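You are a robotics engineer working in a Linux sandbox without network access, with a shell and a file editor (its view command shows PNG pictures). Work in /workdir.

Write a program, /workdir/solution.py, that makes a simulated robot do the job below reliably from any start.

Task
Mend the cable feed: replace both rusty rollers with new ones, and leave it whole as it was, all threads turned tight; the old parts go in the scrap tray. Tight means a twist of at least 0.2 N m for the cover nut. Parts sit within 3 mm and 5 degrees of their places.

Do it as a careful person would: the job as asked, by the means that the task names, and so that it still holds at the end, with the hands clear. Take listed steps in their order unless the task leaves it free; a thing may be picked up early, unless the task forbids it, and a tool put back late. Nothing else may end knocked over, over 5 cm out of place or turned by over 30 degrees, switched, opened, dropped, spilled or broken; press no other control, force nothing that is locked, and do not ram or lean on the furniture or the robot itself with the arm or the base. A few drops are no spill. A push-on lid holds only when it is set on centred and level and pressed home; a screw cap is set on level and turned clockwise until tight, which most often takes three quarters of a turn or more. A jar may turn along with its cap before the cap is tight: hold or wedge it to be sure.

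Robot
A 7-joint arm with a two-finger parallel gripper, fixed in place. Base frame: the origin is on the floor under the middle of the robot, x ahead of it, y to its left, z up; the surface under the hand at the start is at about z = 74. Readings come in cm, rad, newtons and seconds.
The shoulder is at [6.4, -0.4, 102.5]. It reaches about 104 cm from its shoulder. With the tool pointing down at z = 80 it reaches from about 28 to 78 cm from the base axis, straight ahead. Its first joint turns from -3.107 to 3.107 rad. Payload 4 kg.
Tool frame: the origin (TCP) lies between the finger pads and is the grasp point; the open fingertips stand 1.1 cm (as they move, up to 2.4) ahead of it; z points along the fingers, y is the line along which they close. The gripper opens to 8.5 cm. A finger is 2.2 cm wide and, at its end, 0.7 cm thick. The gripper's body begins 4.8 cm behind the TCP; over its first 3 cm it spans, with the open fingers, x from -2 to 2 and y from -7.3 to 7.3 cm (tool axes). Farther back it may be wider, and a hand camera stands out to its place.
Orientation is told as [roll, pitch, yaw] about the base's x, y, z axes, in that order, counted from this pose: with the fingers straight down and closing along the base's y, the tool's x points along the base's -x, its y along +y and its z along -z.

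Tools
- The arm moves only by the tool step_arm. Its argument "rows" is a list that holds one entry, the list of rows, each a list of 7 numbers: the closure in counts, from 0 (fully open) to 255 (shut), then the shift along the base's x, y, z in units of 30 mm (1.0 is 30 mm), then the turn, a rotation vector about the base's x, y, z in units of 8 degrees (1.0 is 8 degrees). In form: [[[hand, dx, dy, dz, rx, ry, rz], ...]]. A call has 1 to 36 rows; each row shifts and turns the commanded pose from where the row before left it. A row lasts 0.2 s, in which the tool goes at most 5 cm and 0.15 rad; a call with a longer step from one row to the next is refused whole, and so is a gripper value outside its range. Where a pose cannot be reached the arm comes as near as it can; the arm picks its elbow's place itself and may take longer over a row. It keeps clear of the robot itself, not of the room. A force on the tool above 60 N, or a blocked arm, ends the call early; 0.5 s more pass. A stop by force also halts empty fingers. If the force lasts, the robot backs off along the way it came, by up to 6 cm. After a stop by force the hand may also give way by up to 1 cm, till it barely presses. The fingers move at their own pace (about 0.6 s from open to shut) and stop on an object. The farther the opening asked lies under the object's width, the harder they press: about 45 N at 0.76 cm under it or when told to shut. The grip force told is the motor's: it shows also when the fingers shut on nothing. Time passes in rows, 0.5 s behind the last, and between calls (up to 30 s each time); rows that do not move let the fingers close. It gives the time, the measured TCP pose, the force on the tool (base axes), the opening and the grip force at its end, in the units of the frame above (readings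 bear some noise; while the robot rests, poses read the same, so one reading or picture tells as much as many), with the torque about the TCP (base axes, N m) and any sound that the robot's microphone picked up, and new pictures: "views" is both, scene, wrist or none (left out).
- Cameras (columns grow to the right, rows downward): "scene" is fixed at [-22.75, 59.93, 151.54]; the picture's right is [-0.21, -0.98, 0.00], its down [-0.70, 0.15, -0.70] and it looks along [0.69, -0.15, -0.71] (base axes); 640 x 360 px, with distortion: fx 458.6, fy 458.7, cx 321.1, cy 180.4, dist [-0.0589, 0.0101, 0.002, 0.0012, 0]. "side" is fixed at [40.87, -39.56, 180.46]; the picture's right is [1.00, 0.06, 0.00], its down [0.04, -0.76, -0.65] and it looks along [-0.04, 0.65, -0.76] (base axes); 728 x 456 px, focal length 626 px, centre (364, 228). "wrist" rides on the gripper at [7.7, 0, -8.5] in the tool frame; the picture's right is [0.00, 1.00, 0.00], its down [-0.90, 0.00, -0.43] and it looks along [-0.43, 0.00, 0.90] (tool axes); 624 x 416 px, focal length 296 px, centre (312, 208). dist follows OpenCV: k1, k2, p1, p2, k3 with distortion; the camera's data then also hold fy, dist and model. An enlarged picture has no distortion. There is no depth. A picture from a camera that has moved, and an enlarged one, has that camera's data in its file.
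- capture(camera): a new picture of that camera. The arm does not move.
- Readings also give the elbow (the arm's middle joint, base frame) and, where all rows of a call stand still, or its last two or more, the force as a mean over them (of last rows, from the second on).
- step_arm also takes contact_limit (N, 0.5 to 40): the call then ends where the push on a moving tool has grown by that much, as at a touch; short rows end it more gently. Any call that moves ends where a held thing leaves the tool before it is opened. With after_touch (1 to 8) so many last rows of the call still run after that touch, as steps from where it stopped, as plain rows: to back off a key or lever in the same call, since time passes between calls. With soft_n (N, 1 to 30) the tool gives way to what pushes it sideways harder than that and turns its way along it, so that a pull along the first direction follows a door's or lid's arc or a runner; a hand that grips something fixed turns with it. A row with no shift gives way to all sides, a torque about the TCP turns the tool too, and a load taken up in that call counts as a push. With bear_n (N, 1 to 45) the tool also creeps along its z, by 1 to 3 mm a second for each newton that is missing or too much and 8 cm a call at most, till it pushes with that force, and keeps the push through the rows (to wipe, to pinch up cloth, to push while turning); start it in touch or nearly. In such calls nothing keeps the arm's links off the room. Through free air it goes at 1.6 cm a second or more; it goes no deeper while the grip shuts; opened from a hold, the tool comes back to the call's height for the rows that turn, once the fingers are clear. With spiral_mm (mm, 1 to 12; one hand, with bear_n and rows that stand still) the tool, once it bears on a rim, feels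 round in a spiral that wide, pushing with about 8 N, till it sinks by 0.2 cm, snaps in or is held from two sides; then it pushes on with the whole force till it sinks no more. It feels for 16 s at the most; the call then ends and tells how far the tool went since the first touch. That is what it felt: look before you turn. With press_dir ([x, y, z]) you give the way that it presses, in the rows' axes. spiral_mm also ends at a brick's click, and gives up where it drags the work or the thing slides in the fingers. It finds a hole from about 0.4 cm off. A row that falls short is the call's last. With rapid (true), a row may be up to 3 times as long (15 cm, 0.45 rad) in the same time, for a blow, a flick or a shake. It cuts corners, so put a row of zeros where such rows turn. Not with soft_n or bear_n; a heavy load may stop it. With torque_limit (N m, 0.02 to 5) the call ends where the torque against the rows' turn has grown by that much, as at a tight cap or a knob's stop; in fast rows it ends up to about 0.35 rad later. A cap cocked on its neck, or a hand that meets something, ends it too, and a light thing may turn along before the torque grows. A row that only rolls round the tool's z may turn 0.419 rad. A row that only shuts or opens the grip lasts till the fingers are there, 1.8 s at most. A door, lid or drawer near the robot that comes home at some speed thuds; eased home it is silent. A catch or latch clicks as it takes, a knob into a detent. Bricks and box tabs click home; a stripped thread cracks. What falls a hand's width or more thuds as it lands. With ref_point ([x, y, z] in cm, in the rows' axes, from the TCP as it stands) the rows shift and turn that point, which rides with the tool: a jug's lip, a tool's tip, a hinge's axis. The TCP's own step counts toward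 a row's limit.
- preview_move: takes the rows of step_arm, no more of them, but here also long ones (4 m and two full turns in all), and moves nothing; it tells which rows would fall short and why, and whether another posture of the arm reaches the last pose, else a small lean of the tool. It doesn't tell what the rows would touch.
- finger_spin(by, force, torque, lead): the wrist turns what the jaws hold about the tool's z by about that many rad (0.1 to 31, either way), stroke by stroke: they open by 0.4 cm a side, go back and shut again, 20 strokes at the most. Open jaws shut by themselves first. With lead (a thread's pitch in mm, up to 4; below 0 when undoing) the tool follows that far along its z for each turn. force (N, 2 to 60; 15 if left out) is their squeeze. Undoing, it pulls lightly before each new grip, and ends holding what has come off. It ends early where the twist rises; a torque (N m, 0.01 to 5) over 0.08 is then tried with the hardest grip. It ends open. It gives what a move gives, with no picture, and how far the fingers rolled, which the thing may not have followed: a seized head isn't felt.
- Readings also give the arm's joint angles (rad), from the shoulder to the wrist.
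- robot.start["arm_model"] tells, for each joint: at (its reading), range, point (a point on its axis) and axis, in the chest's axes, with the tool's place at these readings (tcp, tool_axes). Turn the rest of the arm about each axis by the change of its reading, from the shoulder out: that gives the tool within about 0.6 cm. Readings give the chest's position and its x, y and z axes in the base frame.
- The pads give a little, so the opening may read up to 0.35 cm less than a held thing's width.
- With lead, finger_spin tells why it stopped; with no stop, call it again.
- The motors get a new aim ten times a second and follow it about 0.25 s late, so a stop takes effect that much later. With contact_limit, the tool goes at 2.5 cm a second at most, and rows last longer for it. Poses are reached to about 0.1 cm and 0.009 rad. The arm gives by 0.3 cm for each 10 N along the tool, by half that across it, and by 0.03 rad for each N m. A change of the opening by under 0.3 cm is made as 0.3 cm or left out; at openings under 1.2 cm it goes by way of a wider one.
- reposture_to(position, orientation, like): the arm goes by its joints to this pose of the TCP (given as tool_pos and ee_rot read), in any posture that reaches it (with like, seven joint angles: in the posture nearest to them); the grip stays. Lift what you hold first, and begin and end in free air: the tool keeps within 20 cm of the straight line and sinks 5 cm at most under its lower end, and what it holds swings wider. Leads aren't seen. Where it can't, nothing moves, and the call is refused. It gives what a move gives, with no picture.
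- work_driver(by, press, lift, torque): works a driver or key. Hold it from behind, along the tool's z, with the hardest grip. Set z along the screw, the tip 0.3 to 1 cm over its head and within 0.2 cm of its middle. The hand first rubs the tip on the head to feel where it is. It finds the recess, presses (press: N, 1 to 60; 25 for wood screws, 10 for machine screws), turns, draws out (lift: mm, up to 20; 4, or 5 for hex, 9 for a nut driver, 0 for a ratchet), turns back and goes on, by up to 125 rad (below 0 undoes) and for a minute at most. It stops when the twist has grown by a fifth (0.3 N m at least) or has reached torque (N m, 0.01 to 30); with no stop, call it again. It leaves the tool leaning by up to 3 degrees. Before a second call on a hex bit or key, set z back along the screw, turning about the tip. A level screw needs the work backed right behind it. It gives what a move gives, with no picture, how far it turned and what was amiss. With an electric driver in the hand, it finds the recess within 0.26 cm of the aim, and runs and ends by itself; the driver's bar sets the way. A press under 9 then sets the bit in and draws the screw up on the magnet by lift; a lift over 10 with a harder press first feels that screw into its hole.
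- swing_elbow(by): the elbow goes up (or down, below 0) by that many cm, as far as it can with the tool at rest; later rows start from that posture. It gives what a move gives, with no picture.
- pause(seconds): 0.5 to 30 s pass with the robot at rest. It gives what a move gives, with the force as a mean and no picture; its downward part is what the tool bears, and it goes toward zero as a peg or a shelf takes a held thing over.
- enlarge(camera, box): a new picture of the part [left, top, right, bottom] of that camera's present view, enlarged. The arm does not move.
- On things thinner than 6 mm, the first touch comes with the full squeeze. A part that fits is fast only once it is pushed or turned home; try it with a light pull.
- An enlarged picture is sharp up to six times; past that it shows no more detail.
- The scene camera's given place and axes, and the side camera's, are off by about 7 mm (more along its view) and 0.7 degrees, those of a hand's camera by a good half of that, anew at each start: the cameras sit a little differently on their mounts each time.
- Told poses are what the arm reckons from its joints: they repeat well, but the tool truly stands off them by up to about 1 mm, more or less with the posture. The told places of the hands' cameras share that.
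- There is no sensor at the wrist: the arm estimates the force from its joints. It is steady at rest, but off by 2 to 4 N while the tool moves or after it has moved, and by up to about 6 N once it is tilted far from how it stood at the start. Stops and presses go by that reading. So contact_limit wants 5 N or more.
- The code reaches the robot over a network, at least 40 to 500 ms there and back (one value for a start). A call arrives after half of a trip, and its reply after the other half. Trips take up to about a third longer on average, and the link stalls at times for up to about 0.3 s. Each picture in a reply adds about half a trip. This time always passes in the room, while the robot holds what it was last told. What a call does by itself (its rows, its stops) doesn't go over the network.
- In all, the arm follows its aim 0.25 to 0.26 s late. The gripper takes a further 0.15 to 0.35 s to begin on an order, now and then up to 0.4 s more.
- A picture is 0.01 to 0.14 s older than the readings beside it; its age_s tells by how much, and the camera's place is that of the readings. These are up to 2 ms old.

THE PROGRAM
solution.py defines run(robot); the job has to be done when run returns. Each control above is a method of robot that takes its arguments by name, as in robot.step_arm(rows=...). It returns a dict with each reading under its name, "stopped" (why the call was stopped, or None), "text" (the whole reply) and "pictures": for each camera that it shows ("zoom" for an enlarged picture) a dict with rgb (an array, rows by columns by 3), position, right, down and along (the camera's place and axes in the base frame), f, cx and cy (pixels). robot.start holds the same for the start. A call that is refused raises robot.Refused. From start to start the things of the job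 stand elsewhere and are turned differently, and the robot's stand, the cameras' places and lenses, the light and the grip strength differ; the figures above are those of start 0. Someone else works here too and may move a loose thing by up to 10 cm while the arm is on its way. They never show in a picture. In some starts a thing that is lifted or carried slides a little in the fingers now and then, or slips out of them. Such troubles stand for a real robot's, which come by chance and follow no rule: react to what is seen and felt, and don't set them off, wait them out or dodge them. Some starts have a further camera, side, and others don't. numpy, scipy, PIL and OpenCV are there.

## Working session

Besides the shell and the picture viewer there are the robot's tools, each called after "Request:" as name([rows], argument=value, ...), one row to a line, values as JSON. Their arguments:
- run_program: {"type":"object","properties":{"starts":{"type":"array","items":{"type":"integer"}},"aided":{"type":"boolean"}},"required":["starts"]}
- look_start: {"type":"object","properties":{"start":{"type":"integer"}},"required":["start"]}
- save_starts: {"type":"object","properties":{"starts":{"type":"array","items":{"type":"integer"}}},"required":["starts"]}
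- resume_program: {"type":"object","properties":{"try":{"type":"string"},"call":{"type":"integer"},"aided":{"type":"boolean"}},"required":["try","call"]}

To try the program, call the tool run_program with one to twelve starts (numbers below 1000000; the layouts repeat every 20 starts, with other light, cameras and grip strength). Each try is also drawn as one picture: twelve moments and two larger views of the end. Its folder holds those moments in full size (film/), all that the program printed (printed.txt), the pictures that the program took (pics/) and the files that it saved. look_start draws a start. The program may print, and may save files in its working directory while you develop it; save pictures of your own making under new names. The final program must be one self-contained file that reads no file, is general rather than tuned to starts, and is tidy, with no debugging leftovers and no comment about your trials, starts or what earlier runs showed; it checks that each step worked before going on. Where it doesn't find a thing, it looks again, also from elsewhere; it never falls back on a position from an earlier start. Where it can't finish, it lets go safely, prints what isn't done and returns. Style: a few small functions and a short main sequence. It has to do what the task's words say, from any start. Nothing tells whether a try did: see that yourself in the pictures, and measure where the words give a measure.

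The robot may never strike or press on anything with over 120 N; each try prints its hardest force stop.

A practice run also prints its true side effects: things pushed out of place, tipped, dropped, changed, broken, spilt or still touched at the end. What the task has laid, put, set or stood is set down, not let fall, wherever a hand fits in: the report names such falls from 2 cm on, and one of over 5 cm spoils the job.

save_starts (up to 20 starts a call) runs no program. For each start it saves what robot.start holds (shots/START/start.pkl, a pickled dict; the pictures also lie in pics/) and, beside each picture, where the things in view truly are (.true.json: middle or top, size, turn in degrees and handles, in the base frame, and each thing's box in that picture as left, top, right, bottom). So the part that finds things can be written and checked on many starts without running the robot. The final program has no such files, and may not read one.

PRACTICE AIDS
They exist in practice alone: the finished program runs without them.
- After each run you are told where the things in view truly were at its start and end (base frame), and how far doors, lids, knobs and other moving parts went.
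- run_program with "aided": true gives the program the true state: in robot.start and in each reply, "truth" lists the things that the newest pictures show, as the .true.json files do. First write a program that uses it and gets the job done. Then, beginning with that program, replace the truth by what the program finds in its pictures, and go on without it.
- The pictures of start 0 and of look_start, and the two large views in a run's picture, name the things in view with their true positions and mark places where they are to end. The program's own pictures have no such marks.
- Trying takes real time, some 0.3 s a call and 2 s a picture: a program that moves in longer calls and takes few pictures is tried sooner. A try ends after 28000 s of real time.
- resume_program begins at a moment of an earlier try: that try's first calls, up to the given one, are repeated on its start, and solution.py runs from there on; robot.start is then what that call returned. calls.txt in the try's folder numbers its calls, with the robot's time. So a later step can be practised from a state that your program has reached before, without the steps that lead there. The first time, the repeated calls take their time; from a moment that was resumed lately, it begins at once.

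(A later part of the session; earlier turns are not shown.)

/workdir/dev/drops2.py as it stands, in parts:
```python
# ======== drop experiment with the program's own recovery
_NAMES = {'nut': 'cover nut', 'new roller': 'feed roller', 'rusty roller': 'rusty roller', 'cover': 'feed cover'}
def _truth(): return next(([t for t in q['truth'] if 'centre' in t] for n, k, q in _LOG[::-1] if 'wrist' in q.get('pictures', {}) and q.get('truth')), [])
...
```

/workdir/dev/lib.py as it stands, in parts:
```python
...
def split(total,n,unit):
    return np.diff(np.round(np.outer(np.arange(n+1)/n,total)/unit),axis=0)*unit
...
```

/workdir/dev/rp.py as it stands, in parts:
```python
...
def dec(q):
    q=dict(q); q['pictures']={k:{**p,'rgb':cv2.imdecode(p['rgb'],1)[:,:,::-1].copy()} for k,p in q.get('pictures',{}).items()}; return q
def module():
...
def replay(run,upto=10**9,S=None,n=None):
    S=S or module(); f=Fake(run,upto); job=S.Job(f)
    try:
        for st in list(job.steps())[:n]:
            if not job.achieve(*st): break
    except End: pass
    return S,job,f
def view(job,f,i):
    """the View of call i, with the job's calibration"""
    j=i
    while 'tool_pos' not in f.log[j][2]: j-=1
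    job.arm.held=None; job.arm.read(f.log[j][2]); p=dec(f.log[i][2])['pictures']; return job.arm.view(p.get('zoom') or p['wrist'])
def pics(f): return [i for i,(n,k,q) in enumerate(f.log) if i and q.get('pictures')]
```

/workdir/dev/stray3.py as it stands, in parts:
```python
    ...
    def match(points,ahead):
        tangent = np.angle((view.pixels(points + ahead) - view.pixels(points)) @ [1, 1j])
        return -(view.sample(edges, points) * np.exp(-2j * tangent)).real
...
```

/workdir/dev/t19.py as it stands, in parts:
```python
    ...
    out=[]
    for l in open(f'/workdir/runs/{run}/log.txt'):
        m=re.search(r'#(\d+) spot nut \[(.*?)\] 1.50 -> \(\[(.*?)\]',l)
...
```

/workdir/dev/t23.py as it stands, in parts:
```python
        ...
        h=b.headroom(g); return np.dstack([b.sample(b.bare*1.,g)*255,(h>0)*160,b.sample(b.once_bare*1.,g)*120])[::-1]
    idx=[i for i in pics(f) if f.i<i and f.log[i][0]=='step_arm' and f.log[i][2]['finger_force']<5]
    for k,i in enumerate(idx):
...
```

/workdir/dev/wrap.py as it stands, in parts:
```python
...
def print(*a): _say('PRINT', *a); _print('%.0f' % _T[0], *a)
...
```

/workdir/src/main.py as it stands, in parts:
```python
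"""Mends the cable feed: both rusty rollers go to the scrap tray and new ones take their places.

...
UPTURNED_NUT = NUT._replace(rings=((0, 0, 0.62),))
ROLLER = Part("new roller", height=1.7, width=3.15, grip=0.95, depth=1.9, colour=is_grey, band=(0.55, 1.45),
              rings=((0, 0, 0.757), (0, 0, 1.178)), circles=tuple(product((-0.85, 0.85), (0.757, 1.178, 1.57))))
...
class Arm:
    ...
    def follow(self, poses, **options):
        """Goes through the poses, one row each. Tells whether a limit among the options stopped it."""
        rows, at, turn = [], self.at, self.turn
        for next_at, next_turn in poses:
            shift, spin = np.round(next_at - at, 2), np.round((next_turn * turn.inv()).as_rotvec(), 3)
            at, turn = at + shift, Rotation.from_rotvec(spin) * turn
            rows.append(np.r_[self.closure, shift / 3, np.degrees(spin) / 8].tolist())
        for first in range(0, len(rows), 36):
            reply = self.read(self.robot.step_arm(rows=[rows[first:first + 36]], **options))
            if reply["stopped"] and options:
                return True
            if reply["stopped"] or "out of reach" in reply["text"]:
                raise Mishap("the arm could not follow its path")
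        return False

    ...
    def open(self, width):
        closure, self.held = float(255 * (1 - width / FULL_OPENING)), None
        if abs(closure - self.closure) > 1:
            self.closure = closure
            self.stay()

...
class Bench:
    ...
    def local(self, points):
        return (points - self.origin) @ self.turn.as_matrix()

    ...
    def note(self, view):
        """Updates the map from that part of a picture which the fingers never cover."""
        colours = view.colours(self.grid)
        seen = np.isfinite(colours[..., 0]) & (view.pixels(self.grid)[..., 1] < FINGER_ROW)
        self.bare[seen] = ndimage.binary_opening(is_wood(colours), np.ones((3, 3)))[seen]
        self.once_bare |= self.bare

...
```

View /workdir/tmp/m.png

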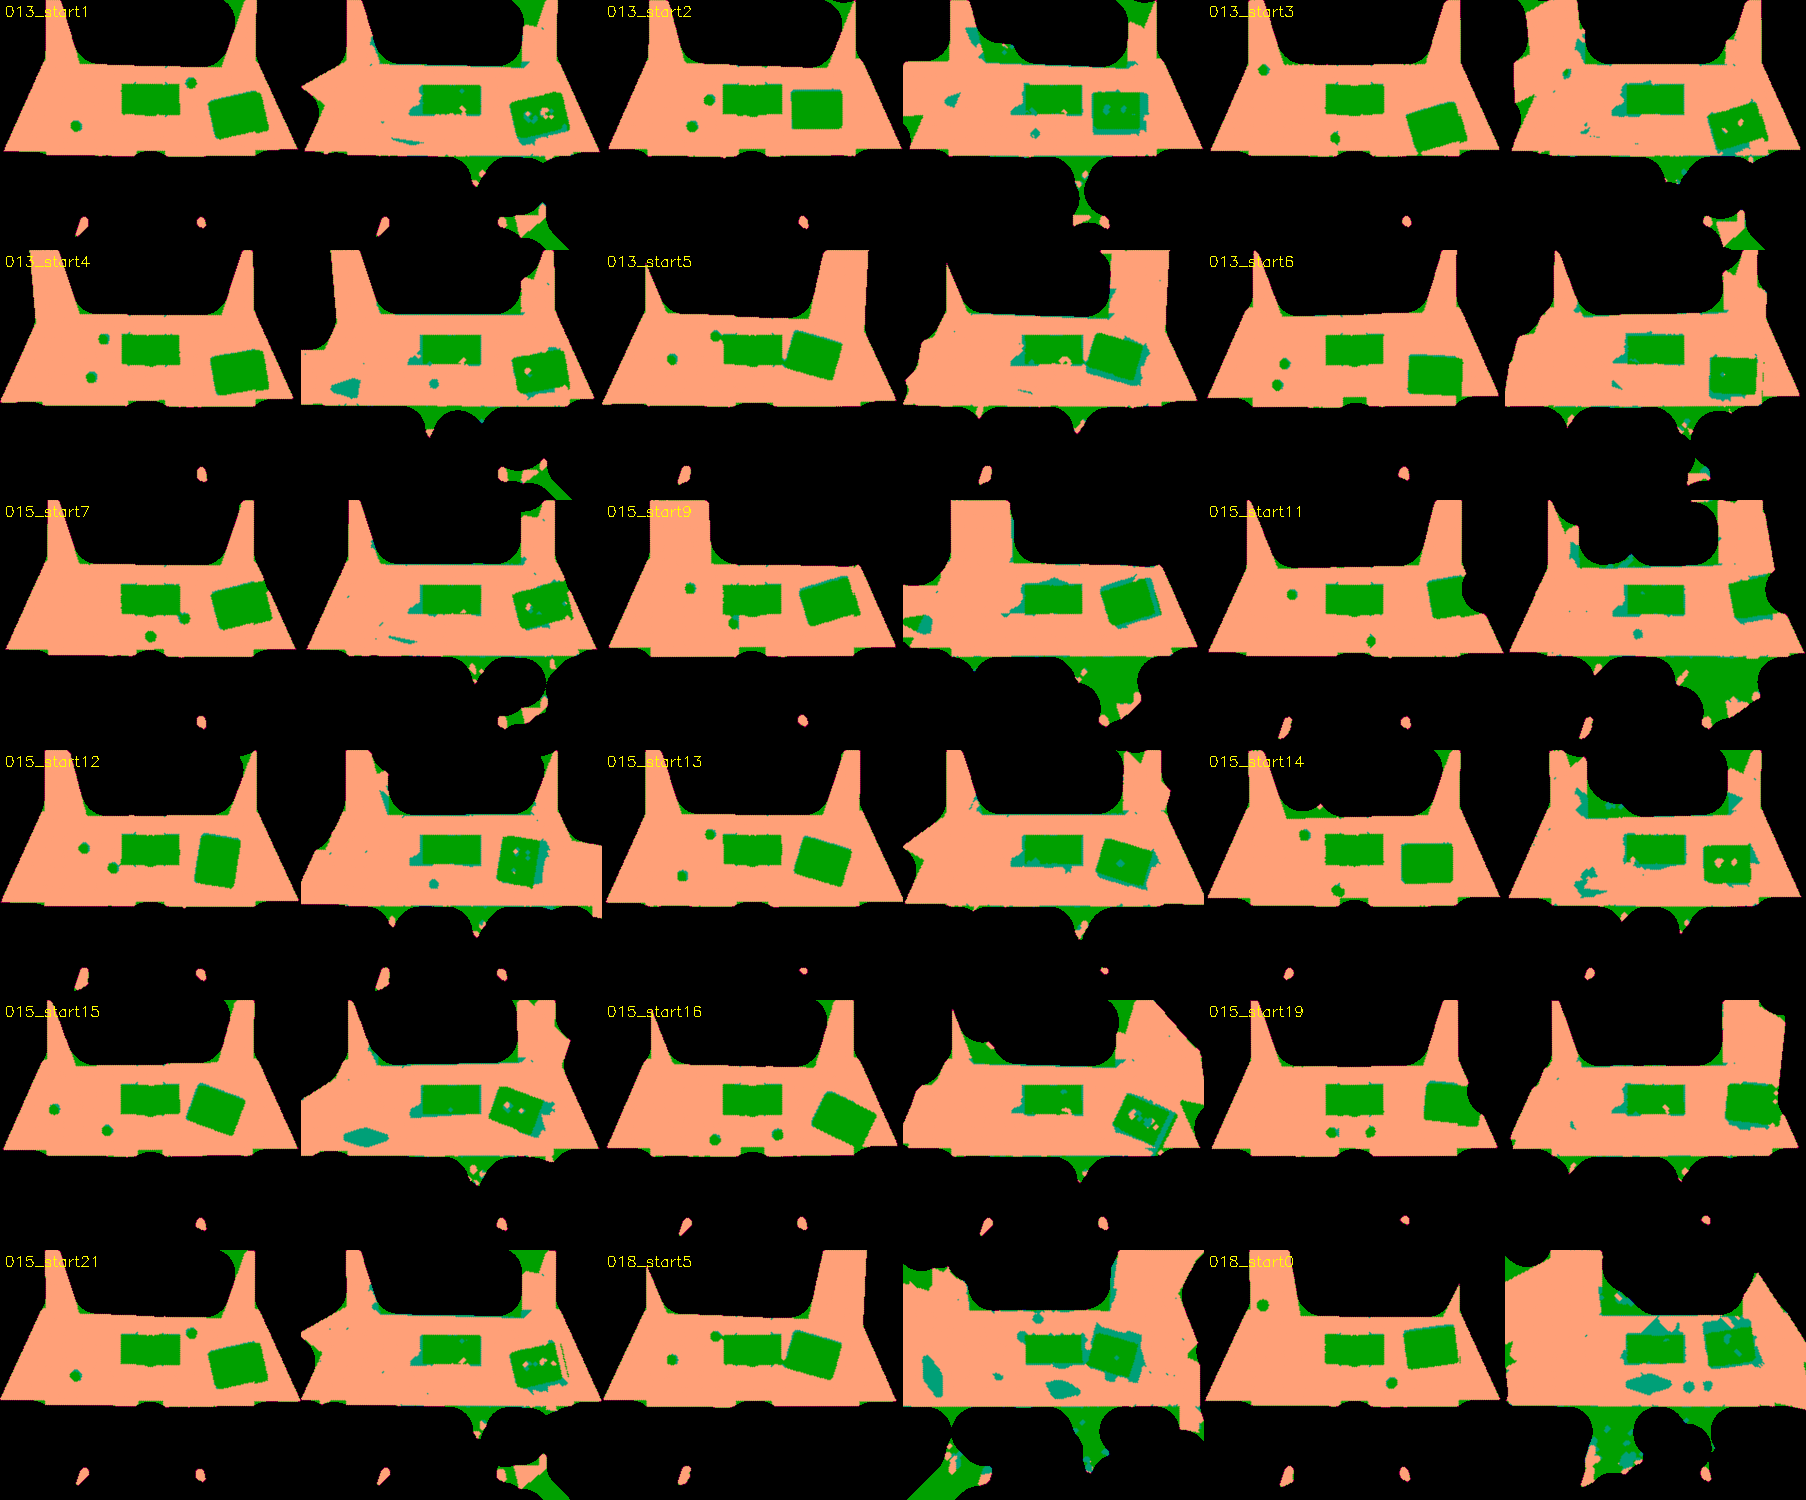

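```bash
cd /workdir/dev; cat > mk_fallen.py <<'E'
from rp import *
import re,copy
NAMES = {'nut': 'cover nut', 'new roller': 'feed roller', 'rusty roller': 'rusty roller'}
data=[]
for run in ['017_start0','017_start15','017_start2','017_start5','018_start0','018_start2','018_start5','018_start8']:
    S,job,f=replay(run,n=2); b=job.bench
    P=pics(f); done=f.i
    for l in open(f'/workdir/runs/{run}/log.txt'):
        m=re.match(r'\s*[\d.]+ #(\d+) lying_pose (nut|new roller|rusty roller) \[(.*?)\] \[(.*?)\] -> (.*)',l)
        if not m: continue
        i=int(m[1]); idx=[k for k in P if k<=i][-3:]
        for k in P:
            if done<k<=i and f.log[k][0]=='step_arm' and f.log[k][2]['finger_force']<5: b.note(view(job,f,k))
        done=i
        low,high=np.array(m[3].split(),float),np.array(m[4].split(),float)
        tr={}
        for k in idx:
            for t in f.log[k][2].get('truth') or []:
                if 'centre' in t: tr[(t['name'],tuple(np.round(t['centre'])))]=t
        vs=[view(job,f,k) for k in idx]
        data.append(dict(run=run,i=i,idx=idx,part=m[2],low=low,high=high,res=m[5],truth=list(tr.values()),views=[(f.log[k][2]['pictures']['wrist'],v.position,v.axes) for k,v in zip(idx,vs)],origin=b.origin,yaw=b.yaw,bare=b.bare.copy(),once=b.once_bare.copy()))
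        mid=(low+high)/2; reach=(high-low)[0]/2
        ts=[(b.local(np.array(t['centre'])).round(1).tolist(),t['tilt']) for t in tr.values() if t['name']==NAMES[m[2]] and (abs(np.array(t['centre'])-mid)[:2]<reach).all()]
        r=re.match(r'\(\[(.*?)\],\[(.*?)\],(.*)\)',m[5])
        print(len(data)-1,run,i,m[2],round(reach,1),r and (b.local(np.array(r[1].split(),float)).round(1).tolist(),round(np.degrees(np.arccos(float(r[2].split()[2])))),r[3]),'T',ts)
pickle.dump(data,open('/workdir/tmp/fallen.pkl','wb'))
E
time python3 mk_fallen.py
```

```text
0 017_start0 152 nut 12.0 ([8.0, -13.0, 0.8], 180, '0.40') T [([8.0, -13.1, 0.8], 180)]
1 017_start0 158 nut 1.5 ([8.0, -13.0, 0.8], 172, '0.54') T [([8.0, -13.1, 0.8], 180)]
2 017_start0 194 nut 12.0 None T []
3 017_start0 200 nut 12.0 None T []
4 017_start0 206 nut 12.0 ([-14.9, -0.7, 2.0], 140, '0.19') T []
5 017_start0 212 nut 1.5 ([-14.8, -0.7, 2.0], 119, '0.06') T []
6 017_start0 218 nut 12.0 ([22.1, -12.1, 1.7], 152, '0.21') T []
7 017_start0 224 nut 1.5 ([22.4, -12.2, 1.8], 157, '0.16') T []
8 017_start0 246 nut 12.0 ([-14.0, -0.5, 2.0], 127, '0.13') T [([-14.5, -0.5, 0.8], 0)]
9 017_start0 252 nut 12.0 None T []
10 017_start0 258 nut 12.0 ([-14.8, -0.7, 2.0], 128, '0.15') T [([-14.5, -0.5, 0.8], 0)]
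11 017_start0 264 nut 12.0 None T []
12 017_start0 289 nut 12.0 ([-10.8, -9.6, 0.8], 180, '0.54') T [([-10.8, -9.8, 0.8], 180)]
13 017_start0 295 nut 1.5 ([-10.8, -9.7, 0.8], 180, '0.56') T [([-10.8, -9.8, 0.8], 180)]
14 017_start0 324 nut 12.0 ([-16.3, -11.4, 1.8], 66, '0.07') T []
15 017_start0 330 nut 12.0 None T []
16 017_start0 336 nut 12.0 ([-18.0, -10.5, 1.8], 23, '0.08') T []
17 017_start0 342 nut 12.0 None T []
18 017_start0 367 nut 12.0 None T []
19 017_start0 373 nut 12.0 None T []
20 017_start0 379 nut 12.0 None T []
21 017_start0 385 nut 12.0 None T []
22 017_start0 477 new roller 12.0 ([3.3, -9.8, 0.5], 0, '0.05') T [([-0.1, 2.0, 4.3], 0), ([11.2, -9.8, 0.9], 0)]
23 017_start0 483 new roller 12.0 ([0.1, 1.5, 6.1], 128, '0.20') T [([-0.1, 2.0, 4.3], 0), ([11.2, -9.8, 0.9], 0)]
24 017_start0 489 new roller 1.5 ([-0.2, 2.2, 6.0], 57, '0.22') T [([-0.1, 2.0, 4.3], 0)]
25 017_start0 495 new roller 12.0 ([-7.0, -9.5, 1.1], 33, '0.02') T []
26 017_start0 501 new roller 12.0 ([12.3, -9.6, 2.1], 28, '0.24') T [([11.2, -9.8, 0.9], 0)]
27 017_start0 507 new roller 1.5 ([11.9, -9.1, 2.3], 41, '0.07') T [([11.2, -9.8, 0.9], 0)]
28 017_start0 530 new roller 12.0 ([5.8, -8.9, 1.4], 14, '0.68') T [([-0.1, 2.0, 4.3], 0), ([5.6, -8.9, 1.4], 18)]
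29 017_start0 536 new roller 1.5 ([5.7, -8.9, 1.3], 20, '0.69') T [([5.6, -8.9, 1.4], 18)]
30 017_start0 578 new roller 12.0 ([11.9, 3.0, 0.9], 11, '0.70') T [([-0.1, 2.0, 4.3], 0), ([11.8, 3.0, 0.9], 180)]
31 017_start0 585 new roller 1.5 ([11.8, 3.1, 0.9], 0, '0.72') T [([11.8, 3.0, 0.9], 180)]
32 017_start0 611 new roller 12.0 ([2.6, -6.4, 0.8], 0, '0.74') T [([-0.1, 2.0, 4.3], 0), ([2.5, -6.5, 0.9], 0)]
33 017_start0 617 new roller 1.5 ([2.6, -6.4, 0.9], 0, '0.75') T [([2.5, -6.5, 0.9], 0)]
34 017_start15 153 nut 12.0 ([-2.6, -6.1, 0.8], 8, '0.52') T [([-14.7, -0.1, 0.8], 0), ([-2.5, -6.0, 0.8], 0)]
35 017_start15 159 nut 1.5 ([-2.5, -6.0, 0.8], 0, '0.51') T [([-2.5, -6.0, 0.8], 0)]
36 017_start15 183 nut 12.0 ([-8.7, -6.7, 1.1], 46, '0.43') T [([-14.7, -0.1, 0.8], 0), ([-8.7, -6.7, 1.1], 48)]
37 017_start15 189 nut 1.5 ([-8.7, -6.6, 1.0], 49, '0.44') T [([-8.7, -6.7, 1.1], 48)]
38 017_start15 209 nut 12.0 ([-22.2, 0.2, 0.7], 0, '0.53') T [([-14.7, -0.1, 0.8], 0), ([-22.1, 0.1, 0.8], 0)]
39 017_start15 215 nut 1.5 ([-22.1, 0.1, 0.8], 0, '0.54') T [([-22.1, 0.1, 0.8], 0)]
40 017_start15 238 nut 12.0 ([2.9, -9.4, 0.8], 180, '0.51') T [([-14.7, -0.1, 0.8], 0), ([2.9, -9.5, 0.8], 180)]
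41 017_start15 244 nut 1.5 ([3.0, -9.4, 0.7], 172, '0.55') T [([2.9, -9.5, 0.8], 180)]
42 017_start15 264 nut 12.0 ([33.9, -5.3, 0.6], 172, '0.53') T [([33.8, -5.3, 0.8], 180)]
43 017_start15 270 nut 1.5 ([33.8, -5.3, 0.7], 172, '0.55') T [([33.8, -5.3, 0.8], 180)]
44 017_start15 290 nut 12.0 ([37.2, -2.3, 0.7], 8, '0.52') T [([37.2, -2.2, 0.8], 0)]
45 017_start15 296 nut 1.5 ([37.1, -2.3, 0.8], 8, '0.54') T [([37.2, -2.2, 0.8], 0)]
46 017_start15 319 nut 12.0 ([-2.8, -1.3, 7.0], 8, '0.53') T [([-14.7, -0.1, 0.8], 0), ([-2.9, -1.3, 7.0], 0)]
47 017_start15 325 nut 1.5 ([-2.9, -1.3, 7.0], 0, '0.51') T [([-2.9, -1.3, 7.0], 0)]
48 017_start15 430 new roller 12.0 ([-2.5, -8.2, 1.3], 153, '0.57') T [([0.0, 2.2, 4.3], 0), ([-12.8, -9.0, 0.9], 0), ([-2.6, -8.8, 0.9], 0)]
49 017_start15 436 new roller 1.5 ([-2.5, -8.2, 1.2], 153, '0.53') T [([-2.6, -8.8, 0.9], 0)]
50 017_start15 456 new roller 12.0 ([-22.3, 0.7, 0.8], 169, '0.75') T [([-22.4, 0.5, 0.9], 0)]
51 017_start15 462 new roller 1.5 ([-22.4, 0.6, 0.9], 180, '0.75') T [([-22.4, 0.5, 0.9], 0)]
52 017_start15 486 new roller 12.0 ([-16.1, -0.2, 1.8], 88, '0.29') T [([0.0, 2.2, 4.3], 0), ([-12.8, -9.0, 0.9], 0), ([-16.2, -0.3, 1.7], 90)]
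53 017_start15 492 new roller 1.5 ([-16.3, -0.3, 1.5], 92, '0.36') T [([-16.2, -0.3, 1.7], 90)]
54 017_start15 522 new roller 12.0 ([-1.0, 1.7, 5.6], 169, '0.18') T [([0.0, 2.2, 4.3], 0), ([-12.8, -9.0, 0.9], 0)]
55 017_start15 528 new roller 1.5 ([0.1, 2.3, 6.1], 57, '0.18') T [([0.0, 2.2, 4.3], 0)]
56 017_start15 534 new roller 12.0 ([0.0, 1.9, 6.6], 80, '0.15') T [([0.0, 2.2, 4.3], 0), ([-12.8, -9.0, 0.9], 0)]
57 017_start15 540 new roller 12.0 ([-24.4, -4.8, 1.9], 88, '0.27') T [([-12.8, -9.0, 0.9], 0), ([-24.5, -4.8, 1.7], 90)]
58 017_start15 546 new roller 1.5 ([-24.4, -4.8, 1.8], 89, '0.26') T [([-24.5, -4.8, 1.7], 90)]
59 017_start15 565 new roller 12.0 ([-31.7, -5.0, 0.9], 180, '0.75') T []
60 017_start15 571 new roller 1.5 ([-31.7, -5.0, 0.8], 180, '0.75') T []
61 017_start15 593 new roller 12.0 ([-6.8, -7.2, 0.8], 172, '0.73') T [([-12.8, -9.0, 0.9], 0), ([-6.8, -7.1, 0.9], 180)]
62 017_start15 599 new roller 1.5 ([-6.8, -7.2, 0.9], 172, '0.73') T [([-6.8, -7.1, 0.9], 180)]
63 017_start15 625 new roller 12.0 ([-3.2, 1.4, 4.7], 92, '0.43') T [([0.0, 2.2, 4.3], 0), ([-3.2, 1.3, 4.9], 90)]
64 017_start15 631 new roller 1.5 ([-3.2, 1.4, 4.9], 87, '0.45') T [([-3.2, 1.3, 4.9], 90)]
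65 017_start15 650 new roller 12.0 ([-31.1, 0.1, 1.0], 169, '0.76') T [([-31.2, -0.1, 0.9], 0)]
66 017_start15 656 new roller 1.5 ([-31.1, 0.0, 0.9], 0, '0.75') T [([-31.2, -0.1, 0.9], 0)]
67 017_start2 153 nut 12.0 ([-5.5, -11.3, 0.8], 14, '0.50') T [([-5.3, -11.2, 0.7], 0), ([-2.3, -9.1, 0.7], 180)]
68 017_start2 159 nut 1.5 ([-5.4, -11.3, 0.8], 8, '0.53') T [([-5.3, -11.2, 0.7], 0)]
69 017_start2 184 nut 12.0 ([-16.2, -4.0, 1.0], 45, '0.45') T [([-16.3, -4.1, 1.0], 48), ([-2.3, -9.1, 0.7], 180)]
70 017_start2 190 nut 1.5 ([-16.2, -4.0, 1.0], 45, '0.46') T [([-16.3, -4.1, 1.0], 48)]
71 017_start2 210 nut 12.0 ([-21.0, -0.1, 0.8], 0, '0.54') T [([-21.1, -0.2, 0.7], 0)]
72 017_start2 216 nut 1.5 ([-21.1, -0.2, 0.8], 0, '0.54') T [([-21.1, -0.2, 0.7], 0)]
73 017_start2 240 nut 12.0 ([-18.9, 7.8, 0.8], 180, '0.36') T [([-19.0, 7.8, 0.7], 180)]
74 017_start2 251 nut 1.5 ([-19.0, 7.8, 0.7], 180, '0.55') T [([-19.0, 7.8, 0.7], 180)]
75 017_start2 275 nut 12.0 ([-19.3, -2.5, 0.9], 0, '0.54') T [([-19.3, -2.5, 0.7], 0)]
76 017_start2 281 nut 1.5 ([-19.3, -2.5, 0.8], 0, '0.55') T [([-19.3, -2.5, 0.7], 0)]
77 017_start2 304 nut 12.0 ([-9.6, -9.9, 0.8], 180, '0.53') T [([-9.6, -9.9, 0.7], 180), ([-2.3, -9.1, 0.7], 180)]
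78 017_start2 310 nut 1.5 ([-9.6, -10.0, 0.8], 180, '0.55') T [([-9.6, -9.9, 0.7], 180)]
79 017_start5 149 nut 12.0 ([11.8, 2.2, 1.7], 90, '0.05') T [([11.0, 0.0, 3.5], 0)]
80 017_start5 155 nut 12.0 ([-4.1, -9.2, 0.9], 57, '0.10') T [([-5.4, -9.9, 0.7], 0)]
81 017_start5 161 nut 12.0 ([-6.0, -9.7, 1.9], 139, '0.07') T []
82 017_start5 167 nut 12.0 ([11.1, 0.7, 1.3], 112, '0.07') T [([11.0, 0.0, 3.5], 0)]
83 017_start5 192 nut 12.0 ([-9.9, -4.9, 1.5], 85, '0.23') T [([-10.0, -4.9, 1.3], 90)]
84 017_start5 198 nut 1.5 ([-9.9, -5.0, 1.3], 89, '0.25') T [([-10.0, -4.9, 1.3], 90)]
85 017_start5 218 nut 12.0 ([-15.1, -11.0, 0.9], 8, '0.53') T [([-15.1, -10.8, 0.7], 0)]
86 017_start5 224 nut 1.5 ([-15.0, -10.9, 0.8], 0, '0.53') T [([-15.1, -10.8, 0.7], 0)]
87 017_start5 249 nut 12.0 ([11.7, 2.4, 1.4], 91, '0.05') T [([11.0, 0.0, 3.5], 0)]
88 017_start5 255 nut 12.0 ([8.7, -1.1, 6.2], 82, '0.05') T []
89 017_start5 261 nut 12.0 None T []
90 017_start5 267 nut 12.0 ([11.0, 0.8, 1.1], 112, '0.08') T [([11.0, 0.0, 3.5], 0)]
91 017_start5 398 new roller 12.0 ([-9.7, -10.8, 1.0], 0, '0.75') T [([-0.1, 2.1, 4.2], 0), ([-11.0, 3.7, 0.8], 0), ([-9.7, -10.8, 0.8], 0)]
92 017_start5 404 new roller 1.5 ([-9.5, -10.8, 0.9], 11, '0.74') T [([-9.7, -10.8, 0.8], 0)]
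93 017_start5 427 new roller 12.0 ([-4.8, -7.7, 1.3], 18, '0.69') T [([-0.1, 2.1, 4.2], 0), ([-11.0, 3.7, 0.8], 0), ([-4.8, -7.7, 1.3], 20)]
94 017_start5 433 new roller 1.5 ([-4.8, -7.7, 1.4], 20, '0.68') T [([-4.8, -7.7, 1.3], 20)]
95 017_start5 472 new roller 12.0 ([5.3, -6.2, 1.0], 180, '0.74') T [([5.2, -6.1, 0.8], 0), ([-0.1, 2.1, 4.2], 0)]
96 017_start5 478 new roller 1.5 ([5.3, -6.1, 0.9], 180, '0.73') T [([5.2, -6.1, 0.8], 0)]
97 017_start5 503 new roller 12.0 ([-6.7, -12.8, 1.0], 0, '0.71') T [([-0.1, 2.1, 4.2], 0), ([-11.0, 3.7, 0.8], 0), ([-6.7, -12.8, 0.8], 0)]
98 017_start5 509 new roller 1.5 ([-6.8, -12.8, 0.9], 180, '0.74') T [([-6.7, -12.8, 0.8], 0)]
99 018_start0 156 nut 12.0 None T []
100 018_start0 162 nut 12.0 None T []
101 018_start0 168 nut 12.0 ([-15.0, -0.7, 2.1], 138, '0.26') T [([-14.8, -0.5, 0.8], 0)]
102 018_start0 174 nut 1.5 ([-14.9, -0.5, 2.1], 150, '0.22') T [([-14.8, -0.5, 0.8], 0)]
103 018_start0 180 nut 12.0 None T []
104 018_start0 204 nut 12.0 ([-5.0, -3.4, 1.7], 0, '0.47') T [([-5.0, -3.5, 1.6], 0)]
105 018_start0 210 nut 1.5 ([-5.1, -3.5, 1.7], 14, '0.45') T [([-5.0, -3.5, 1.6], 0)]
106 018_start0 234 nut 12.0 ([-5.4, -10.0, 0.8], 0, '0.53') T [([-5.5, -10.0, 0.8], 0)]
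107 018_start0 240 nut 1.5 ([-5.3, -9.9, 0.8], 0, '0.53') T [([-5.5, -10.0, 0.8], 0)]
108 018_start0 266 nut 12.0 ([-8.0, -10.2, 1.3], 84, '0.28') T [([-8.0, -10.3, 1.4], 90)]
109 018_start0 272 nut 1.5 ([-8.0, -10.1, 1.5], 88, '0.31') T [([-8.0, -10.3, 1.4], 90)]
110 018_start0 294 nut 12.0 ([-20.2, -5.8, 0.8], 11, '0.52') T [([-20.4, -5.8, 0.8], 0)]
111 018_start0 300 nut 1.5 ([-20.3, -5.7, 0.8], 0, '0.53') T [([-20.4, -5.8, 0.8], 0)]
112 018_start0 326 nut 12.0 None T []
113 018_start0 332 nut 12.0 None T []
114 018_start0 338 nut 12.0 None T []
115 018_start0 344 nut 12.0 None T []
116 018_start0 437 new roller 12.0 ([7.3, -7.1, 0.8], 8, '0.63') T [([-0.1, 2.0, 4.3], 0), ([11.0, -9.8, 0.9], 0), ([7.3, -7.3, 0.9], 0)]
117 018_start0 443 new roller 1.5 ([7.2, -7.2, 1.0], 0, '0.72') T [([7.3, -7.3, 0.9], 0)]
118 018_start0 467 new roller 12.0 ([4.7, -7.2, 0.9], 172, '0.73') T [([-0.1, 2.0, 4.3], 0), ([11.0, -9.8, 0.9], 0), ([4.5, -7.2, 0.9], 0)]
119 018_start0 473 new roller 1.5 ([4.8, -7.1, 1.0], 169, '0.73') T [([4.5, -7.2, 0.9], 0)]
120 018_start0 498 new roller 12.0 ([0.3, 2.1, 6.2], 125, '0.20') T [([-0.1, 2.0, 4.3], 0), ([11.0, -9.8, 0.9], 0)]
121 018_start0 504 new roller 1.5 ([-0.1, 2.2, 6.1], 123, '0.21') T [([-0.1, 2.0, 4.3], 0)]
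122 018_start0 510 new roller 12.0 ([10.1, -9.3, 2.3], 166, '0.26') T [([-0.1, 2.0, 4.3], 0), ([11.0, -9.8, 0.9], 0)]
123 018_start0 516 new roller 1.5 ([11.1, -9.5, 2.9], 123, '0.19') T [([11.0, -9.8, 0.9], 0)]
124 018_start0 522 new roller 12.0 ([-10.4, 0.2, 4.0], 71, '0.07') T []
125 018_start0 528 new roller 12.0 ([11.4, -9.6, 2.6], 158, '0.32') T [([11.0, -9.8, 0.9], 0), ([14.6, -10.1, 1.7], 90)]
126 018_start0 534 new roller 1.5 ([11.2, -9.6, 2.8], 118, '0.20') T [([11.0, -9.8, 0.9], 0)]
127 018_start0 560 new roller 12.0 ([9.4, -11.7, 0.8], 8, '0.57') T [([-0.1, 2.0, 4.3], 0), ([9.3, -11.6, 0.9], 0)]
128 018_start0 566 new roller 1.5 ([9.6, -11.5, 0.9], 11, '0.74') T [([9.3, -11.6, 0.9], 0)]
129 018_start2 158 nut 12.0 ([-5.6, -9.6, 2.1], 154, '0.21') T [([-5.4, -9.8, 0.7], 0), ([-8.7, -1.6, 2.1], 90)]
130 018_start2 164 nut 1.5 ([-5.4, -9.7, 2.1], 150, '0.21') T [([-5.4, -9.8, 0.7], 0)]
131 018_start2 170 nut 12.0 ([-5.2, -9.8, 2.1], 142, '0.21') T [([-5.4, -9.8, 0.7], 0), ([-8.7, -1.6, 2.1], 90)]
132 018_start2 176 nut 1.5 ([-5.4, -9.7, 2.1], 150, '0.22') T [([-5.4, -9.8, 0.7], 0)]
133 018_start2 182 nut 12.0 ([-8.2, -1.1, 2.2], 96, '0.25') T [([-8.7, -1.6, 2.1], 90)]
134 018_start2 188 nut 1.5 ([-8.3, -1.1, 2.2], 93, '0.24') T [([-8.7, -1.6, 2.1], 90)]
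135 018_start2 210 nut 12.0 ([-22.4, -2.8, 0.8], 180, '0.54') T [([-22.4, -2.8, 0.7], 180)]
136 018_start2 216 nut 1.5 ([-22.4, -2.8, 0.8], 180, '0.55') T [([-22.4, -2.8, 0.7], 180)]
137 018_start2 238 nut 12.0 ([-26.9, -10.8, 0.7], 11, '0.53') T [([-27.0, -10.9, 0.7], 0)]
138 018_start2 244 nut 1.5 ([-26.9, -10.8, 0.8], 8, '0.54') T [([-27.0, -10.9, 0.7], 0)]
139 018_start2 270 nut 12.0 ([-9.9, -7.5, 0.7], 11, '0.53') T [([-5.4, -9.8, 0.7], 0), ([-9.8, -7.5, 0.7], 0)]
140 018_start2 276 nut 1.5 ([-9.9, -7.4, 0.8], 0, '0.54') T [([-9.8, -7.5, 0.7], 0)]
141 018_start2 301 nut 12.0 ([-8.5, -1.0, 1.5], 180, '0.55') T [([-5.4, -9.8, 0.7], 0), ([-8.5, -1.1, 1.5], 180)]
142 018_start2 307 nut 1.5 ([-8.5, -1.0, 1.6], 180, '0.57') T [([-8.5, -1.1, 1.5], 180)]
143 018_start2 329 nut 12.0 ([-21.0, -1.6, 0.7], 172, '0.56') T [([-21.1, -1.8, 0.7], 180)]
144 018_start2 335 nut 1.5 ([-21.1, -1.6, 0.8], 180, '0.55') T [([-21.1, -1.8, 0.7], 180)]
145 018_start2 357 nut 12.0 ([-26.7, -9.5, 0.7], 0, '0.54') T [([-26.6, -9.5, 0.7], 0)]
146 018_start2 363 nut 1.5 ([-26.6, -9.4, 0.8], 8, '0.53') T [([-26.6, -9.5, 0.7], 0)]
147 018_start2 387 nut 12.0 ([-5.6, -10.3, 2.1], 158, '0.24') T [([-5.5, -10.5, 0.7], 0)]
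148 018_start2 393 nut 1.5 ([-5.6, -10.5, 1.9], 153, '0.26') T [([-5.5, -10.5, 0.7], 0)]
149 018_start2 408 nut 12.0 ([-5.5, -10.5, 2.0], 144, '0.21') T [([-5.3, -10.6, 0.7], 0)]
150 018_start2 414 nut 1.5 ([-5.4, -10.6, 1.9], 153, '0.27') T [([-5.3, -10.6, 0.7], 0)]
151 018_start2 429 nut 12.0 ([-5.1, -11.2, 1.1], 50, '0.25') T [([-5.2, -10.7, 0.7], 0)]
152 018_start2 435 nut 1.5 ([-5.4, -10.7, 1.9], 154, '0.28') T [([-5.2, -10.7, 0.7], 0)]
153 018_start2 450 nut 12.0 ([-4.5, -11.7, 0.7], 11, '0.40') T [([-4.5, -11.6, 0.7], 0)]
154 018_start2 456 nut 1.5 ([-4.5, -11.6, 0.8], 0, '0.53') T [([-4.5, -11.6, 0.7], 0)]
155 018_start2 540 new roller 12.0 ([-15.2, -5.4, 0.8], 180, '0.75') T [([-0.0, 2.2, 4.2], 0), ([-15.3, -5.4, 0.8], 0), ([-12.7, -0.2, 0.8], 0)]
156 018_start2 546 new roller 1.5 ([-15.1, -5.3, 0.9], 11, '0.74') T [([-15.3, -5.4, 0.8], 0)]
157 018_start2 569 new roller 12.0 ([-12.5, -0.2, 2.6], 164, '0.34') T [([-0.0, 2.2, 4.2], 0), ([-12.7, -0.2, 0.8], 0)]
158 018_start2 575 new roller 1.5 ([-12.8, -0.1, 2.7], 123, '0.18') T [([-12.7, -0.2, 0.8], 0)]
159 018_start2 581 new roller 12.0 ([-11.6, -0.5, 2.1], 172, '0.31') T [([-0.0, 2.2, 4.2], 0)]
160 018_start2 587 new roller 1.5 ([-12.9, -0.3, 2.6], 135, '0.18') T [([-12.7, -0.2, 0.8], 0)]
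161 018_start2 593 new roller 12.0 ([-13.0, -0.3, 2.6], 162, '0.33') T [([-19.3, 6.2, -73.2], 0), ([-12.7, -0.2, 0.8], 0)]
162 018_start2 599 new roller 1.5 ([-12.8, -0.2, 2.6], 123, '0.18') T [([-12.7, -0.2, 0.8], 0)]
163 018_start2 605 new roller 12.0 ([11.9, -12.1, 0.6], 11, '0.14') T []
164 018_start2 627 new roller 12.0 ([-13.4, -0.4, 0.9], 166, '0.75') T [([-0.0, 2.2, 4.2], 0), ([-19.3, 6.2, -73.2], 0), ([-13.5, -0.6, 0.8], 0)]
165 018_start2 633 new roller 1.5 ([-13.4, -0.4, 0.9], 166, '0.74') T [([-13.5, -0.6, 0.8], 0)]
166 018_start2 656 new roller 12.0 ([4.1, -9.6, 1.2], 180, '0.55') T [([-0.0, 2.2, 4.2], 0), ([4.2, -9.9, 1.3], 22)]
167 018_start2 662 new roller 1.5 ([4.1, -9.9, 1.3], 158, '0.69') T [([4.2, -9.9, 1.3], 22)]
168 018_start2 686 new roller 12.0 ([-12.0, -11.5, 1.0], 166, '0.75') T [([-12.1, -11.6, 0.8], 0)]
169 018_start2 692 new roller 1.5 ([-12.0, -11.5, 0.9], 11, '0.75') T [([-12.1, -11.6, 0.8], 0)]
170 018_start5 153 nut 12.0 ([13.1, 13.5, 4.6], 46, '-0.06') T []
171 018_start5 159 nut 12.0 ([-13.9, -2.3, 1.9], 8, '0.02') T []
172 018_start5 165 nut 12.0 ([-15.0, -2.5, 2.1], 138, '0.27') T [([-14.7, -2.4, 0.8], 0)]
173 018_start5 171 nut 1.5 ([-14.8, -2.4, 2.1], 152, '0.22') T [([-14.7, -2.4, 0.8], 0)]
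174 018_start5 177 nut 12.0 None T []
175 018_start5 203 nut 12.0 ([-5.4, 9.0, 1.3], 93, '0.11') T []
176 018_start5 209 nut 12.0 None T []
177 018_start5 215 nut 12.0 None T []
178 018_start5 221 nut 12.0 None T []
179 018_start5 240 nut 12.0 ([-32.5, -10.6, 0.8], 180, '0.56') T [([-32.6, -10.7, 0.8], 180)]
180 018_start5 246 nut 1.5 ([-32.6, -10.6, 0.7], 180, '0.57') T [([-32.6, -10.7, 0.8], 180)]
181 018_start5 268 nut 12.0 ([-17.3, -7.9, 1.5], 180, '0.21') T [([-17.4, -8.1, 1.3], 90)]
182 018_start5 274 nut 1.5 ([-17.4, -8.0, 1.2], 85, '0.23') T [([-17.4, -8.1, 1.3], 90)]
183 018_start5 280 nut 12.0 None T []
184 018_start5 286 nut 12.0 ([-17.4, -8.0, 1.2], 82, '0.23') T [([-17.4, -8.1, 1.3], 90)]
185 018_start5 292 nut 1.5 ([-17.5, -8.1, 1.1], 85, '0.22') T [([-17.4, -8.1, 1.3], 90)]
186 018_start5 298 nut 12.0 None T []
187 018_start5 419 new roller 12.0 ([3.6, -7.0, 1.4], 23, '0.69') T [([-0.1, 2.1, 4.3], 0), ([3.6, -7.0, 1.4], 160)]
188 018_start5 425 new roller 1.5 ([3.6, -7.0, 1.4], 162, '0.71') T [([3.6, -7.0, 1.4], 160)]
189 018_start5 448 new roller 12.0 ([13.3, -11.4, 0.9], 169, '0.74') T []
190 018_start5 454 new roller 1.5 ([13.4, -11.6, 0.9], 180, '0.72') T []
191 018_start5 479 new roller 12.0 ([-10.9, -10.6, 1.0], 180, '0.69') T [([-0.1, 2.1, 4.3], 0), ([-11.0, 3.7, 0.9], 0), ([-10.9, -10.6, 0.9], 180)]
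192 018_start5 485 new roller 1.5 ([-10.8, -10.6, 0.9], 169, '0.73') T [([-10.9, -10.6, 0.9], 180)]
193 018_start5 510 new roller 12.0 ([-5.4, -10.9, 1.5], 156, '0.70') T [([-0.1, 2.1, 4.3], 0), ([-11.0, 3.7, 0.9], 0), ([-5.5, -11.0, 1.5], 157)]
194 018_start5 516 new roller 1.5 ([-5.4, -10.9, 1.4], 22, '0.75') T [([-5.5, -11.0, 1.5], 157)]
195 018_start5 540 new roller 12.0 ([-12.2, -11.6, 0.9], 8, '0.75') T [([-11.0, 3.7, 0.9], 0), ([-12.3, -11.5, 0.9], 180)]
196 018_start5 546 new roller 1.5 ([-12.1, -11.4, 0.9], 172, '0.75') T [([-12.3, -11.5, 0.9], 180)]
197 018_start5 569 new roller 12.0 ([1.3, -12.2, 1.6], 11, '0.41') T [([-0.1, 2.1, 4.3], 0), ([15.5, -8.0, 1.7], 90)]
198 018_start5 575 new roller 1.5 ([1.5, -11.9, 1.4], 164, '0.41') T []
199 018_start5 609 new roller 12.0 ([-14.3, -2.5, 1.3], 157, '0.43') T [([-11.0, 3.7, 0.9], 0)]
200 018_start5 615 new roller 1.5 ([-14.3, -2.6, 1.2], 166, '0.38') T []
201 018_start5 631 new roller 12.0 ([-14.2, -2.4, 1.2], 160, '0.40') T [([-11.0, 3.7, 0.9], 0)]
202 018_start5 637 new roller 1.5 ([-14.2, -2.5, 1.2], 164, '0.40') T []
203 018_start5 661 new roller 12.0 ([-22.6, -3.8, 1.4], 166, '0.46') T []
204 018_start5 667 new roller 1.5 ([-22.6, -3.8, 1.3], 11, '0.43') T []
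205 018_start5 701 new roller 12.0 ([-34.7, -11.6, 1.3], 158, '0.46') T []
206 018_start5 707 new roller 1.5 ([-34.7, -11.7, 1.3], 166, '0.42') T []
207 018_start5 751 new roller 12.0 ([-21.0, -3.2, 1.3], 160, '0.43') T []
208 018_start5 757 new roller 1.5 ([-21.2, -3.2, 1.2], 172, '0.41') T []
209 018_start5 781 new roller 12.0 ([-28.7, -5.7, 1.4], 18, '0.46') T []
210 018_start5 787 new roller 1.5 ([-28.8, -5.8, 1.3], 14, '0.42') T []
211 018_start5 811 new roller 12.0 ([-36.4, -8.1, 1.2], 160, '0.50') T []
212 018_start5 817 new roller 1.5 ([-36.3, -8.1, 1.4], 157, '0.42') T []
213 018_start8 154 nut 12.0 None T []
214 018_start8 160 nut 12.0 ([-12.6, -0.4, 3.7], 14, '-0.06') T []
215 018_start8 166 nut 12.0 ([-14.9, -0.9, 2.1], 139, '0.27') T [([-14.6, -0.6, 0.7], 0)]
216 018_start8 172 nut 1.5 ([-14.8, -0.7, 2.1], 149, '0.24') T [([-14.6, -0.6, 0.7], 0)]
217 018_start8 178 nut 12.0 None T []
218 018_start8 203 nut 12.0 ([-9.7, -2.9, 0.8], 11, '0.54') T [([-9.7, -2.9, 0.9], 11)]
219 018_start8 209 nut 1.5 ([-9.8, -2.9, 0.9], 8, '0.53') T [([-9.7, -2.9, 0.9], 11)]
220 018_start8 235 nut 12.0 ([13.9, 0.5, 0.7], 180, '0.52') T [([13.9, 0.5, 0.7], 180)]
221 018_start8 241 nut 1.5 ([13.9, 0.4, 0.7], 180, '0.54') T [([13.9, 0.5, 0.7], 180)]
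222 018_start8 263 nut 12.0 ([-19.2, -3.6, 0.7], 180, '0.54') T [([-19.2, -3.5, 0.7], 180)]
223 018_start8 269 nut 1.5 ([-19.2, -3.6, 0.7], 172, '0.55') T [([-19.2, -3.5, 0.7], 180)]
224 018_start8 291 nut 12.0 ([-25.1, -10.7, 0.8], 0, '0.52') T [([-25.0, -10.8, 0.7], 0)]
225 018_start8 297 nut 1.5 ([-25.0, -10.8, 0.8], 0, '0.53') T [([-25.0, -10.8, 0.7], 0)]
226 018_start8 323 nut 12.0 ([18.3, -3.6, 0.7], 180, '0.52') T [([18.3, -3.6, 0.7], 180)]
227 018_start8 329 nut 1.5 ([18.2, -3.6, 0.7], 180, '0.53') T [([18.3, -3.6, 0.7], 180)]
228 018_start8 351 nut 12.0 ([-21.8, -6.5, 0.7], 8, '0.53') T [([-21.9, -6.5, 0.7], 0)]
229 018_start8 357 nut 1.5 ([-21.9, -6.5, 0.7], 0, '0.52') T [([-21.9, -6.5, 0.7], 0)]
230 018_start8 447 new roller 12.0 ([-3.7, -6.7, 1.1], 169, '0.72') T [([0.0, 2.2, 4.2], 0), ([-12.8, -8.9, 0.8], 0), ([-3.7, -6.8, 1.2], 16)]
231 018_start8 453 new roller 1.5 ([-3.7, -6.7, 1.3], 14, '0.73') T [([-3.7, -6.8, 1.2], 16)]
232 018_start8 477 new roller 12.0 ([-14.4, -1.2, 0.9], 169, '0.76') T [([-12.8, -8.9, 0.8], 0), ([-14.5, -1.3, 0.8], 0)]
233 018_start8 483 new roller 1.5 ([-14.4, -1.2, 0.9], 172, '0.75') T [([-14.5, -1.3, 0.8], 0)]
234 018_start8 506 new roller 12.0 ([-6.6, -7.3, 1.0], 169, '0.74') T [([0.0, 2.2, 4.2], 0), ([-12.8, -8.9, 0.8], 0), ([-6.8, -7.3, 0.8], 180)]
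235 018_start8 512 new roller 1.5 ([-6.9, -7.4, 0.9], 8, '0.73') T [([-6.8, -7.3, 0.8], 180)]
236 018_start8 537 new roller 12.0 ([-18.8, -2.0, 1.0], 0, '0.71') T [([0.0, 2.2, 4.2], 0), ([-12.8, -8.9, 0.8], 0), ([-18.9, -2.0, 0.8], 0)]
237 018_start8 543 new roller 1.5 ([-18.8, -1.9, 0.9], 169, '0.75') T [([-18.9, -2.0, 0.8], 0)]
238 018_start8 568 new roller 12.0 ([0.8, 1.9, 5.7], 22, '0.23') T [([0.0, 2.2, 4.2], 0)]
239 018_start8 574 new roller 1.5 ([0.1, 2.1, 6.1], 121, '0.16') T [([0.0, 2.2, 4.2], 0)]
240 018_start8 580 new roller 12.0 ([-0.1, 1.9, 6.0], 23, '0.22') T [([0.0, 2.2, 4.2], 0), ([-12.8, -8.9, 0.8], 0)]
241 018_start8 586 new roller 1.5 ([-0.1, 2.1, 6.0], 121, '0.17') T [([0.0, 2.2, 4.2], 0)]
242 018_start8 592 new roller 12.0 ([-13.0, -8.8, 2.6], 20, '0.31') T [([-12.8, -8.9, 0.8], 0)]
243 018_start8 598 new roller 1.5 ([-13.0, -8.9, 2.6], 169, '0.22') T [([-12.8, -8.9, 0.8], 0)]
244 018_start8 604 new roller 12.0 ([28.6, -2.7, 3.0], 160, '0.19') T []
245 018_start8 610 new roller 1.5 ([28.9, -2.4, 3.5], 65, '0.19') T []
real	1m0.092s
user	0m57.628s
sys	0m3.256s
```

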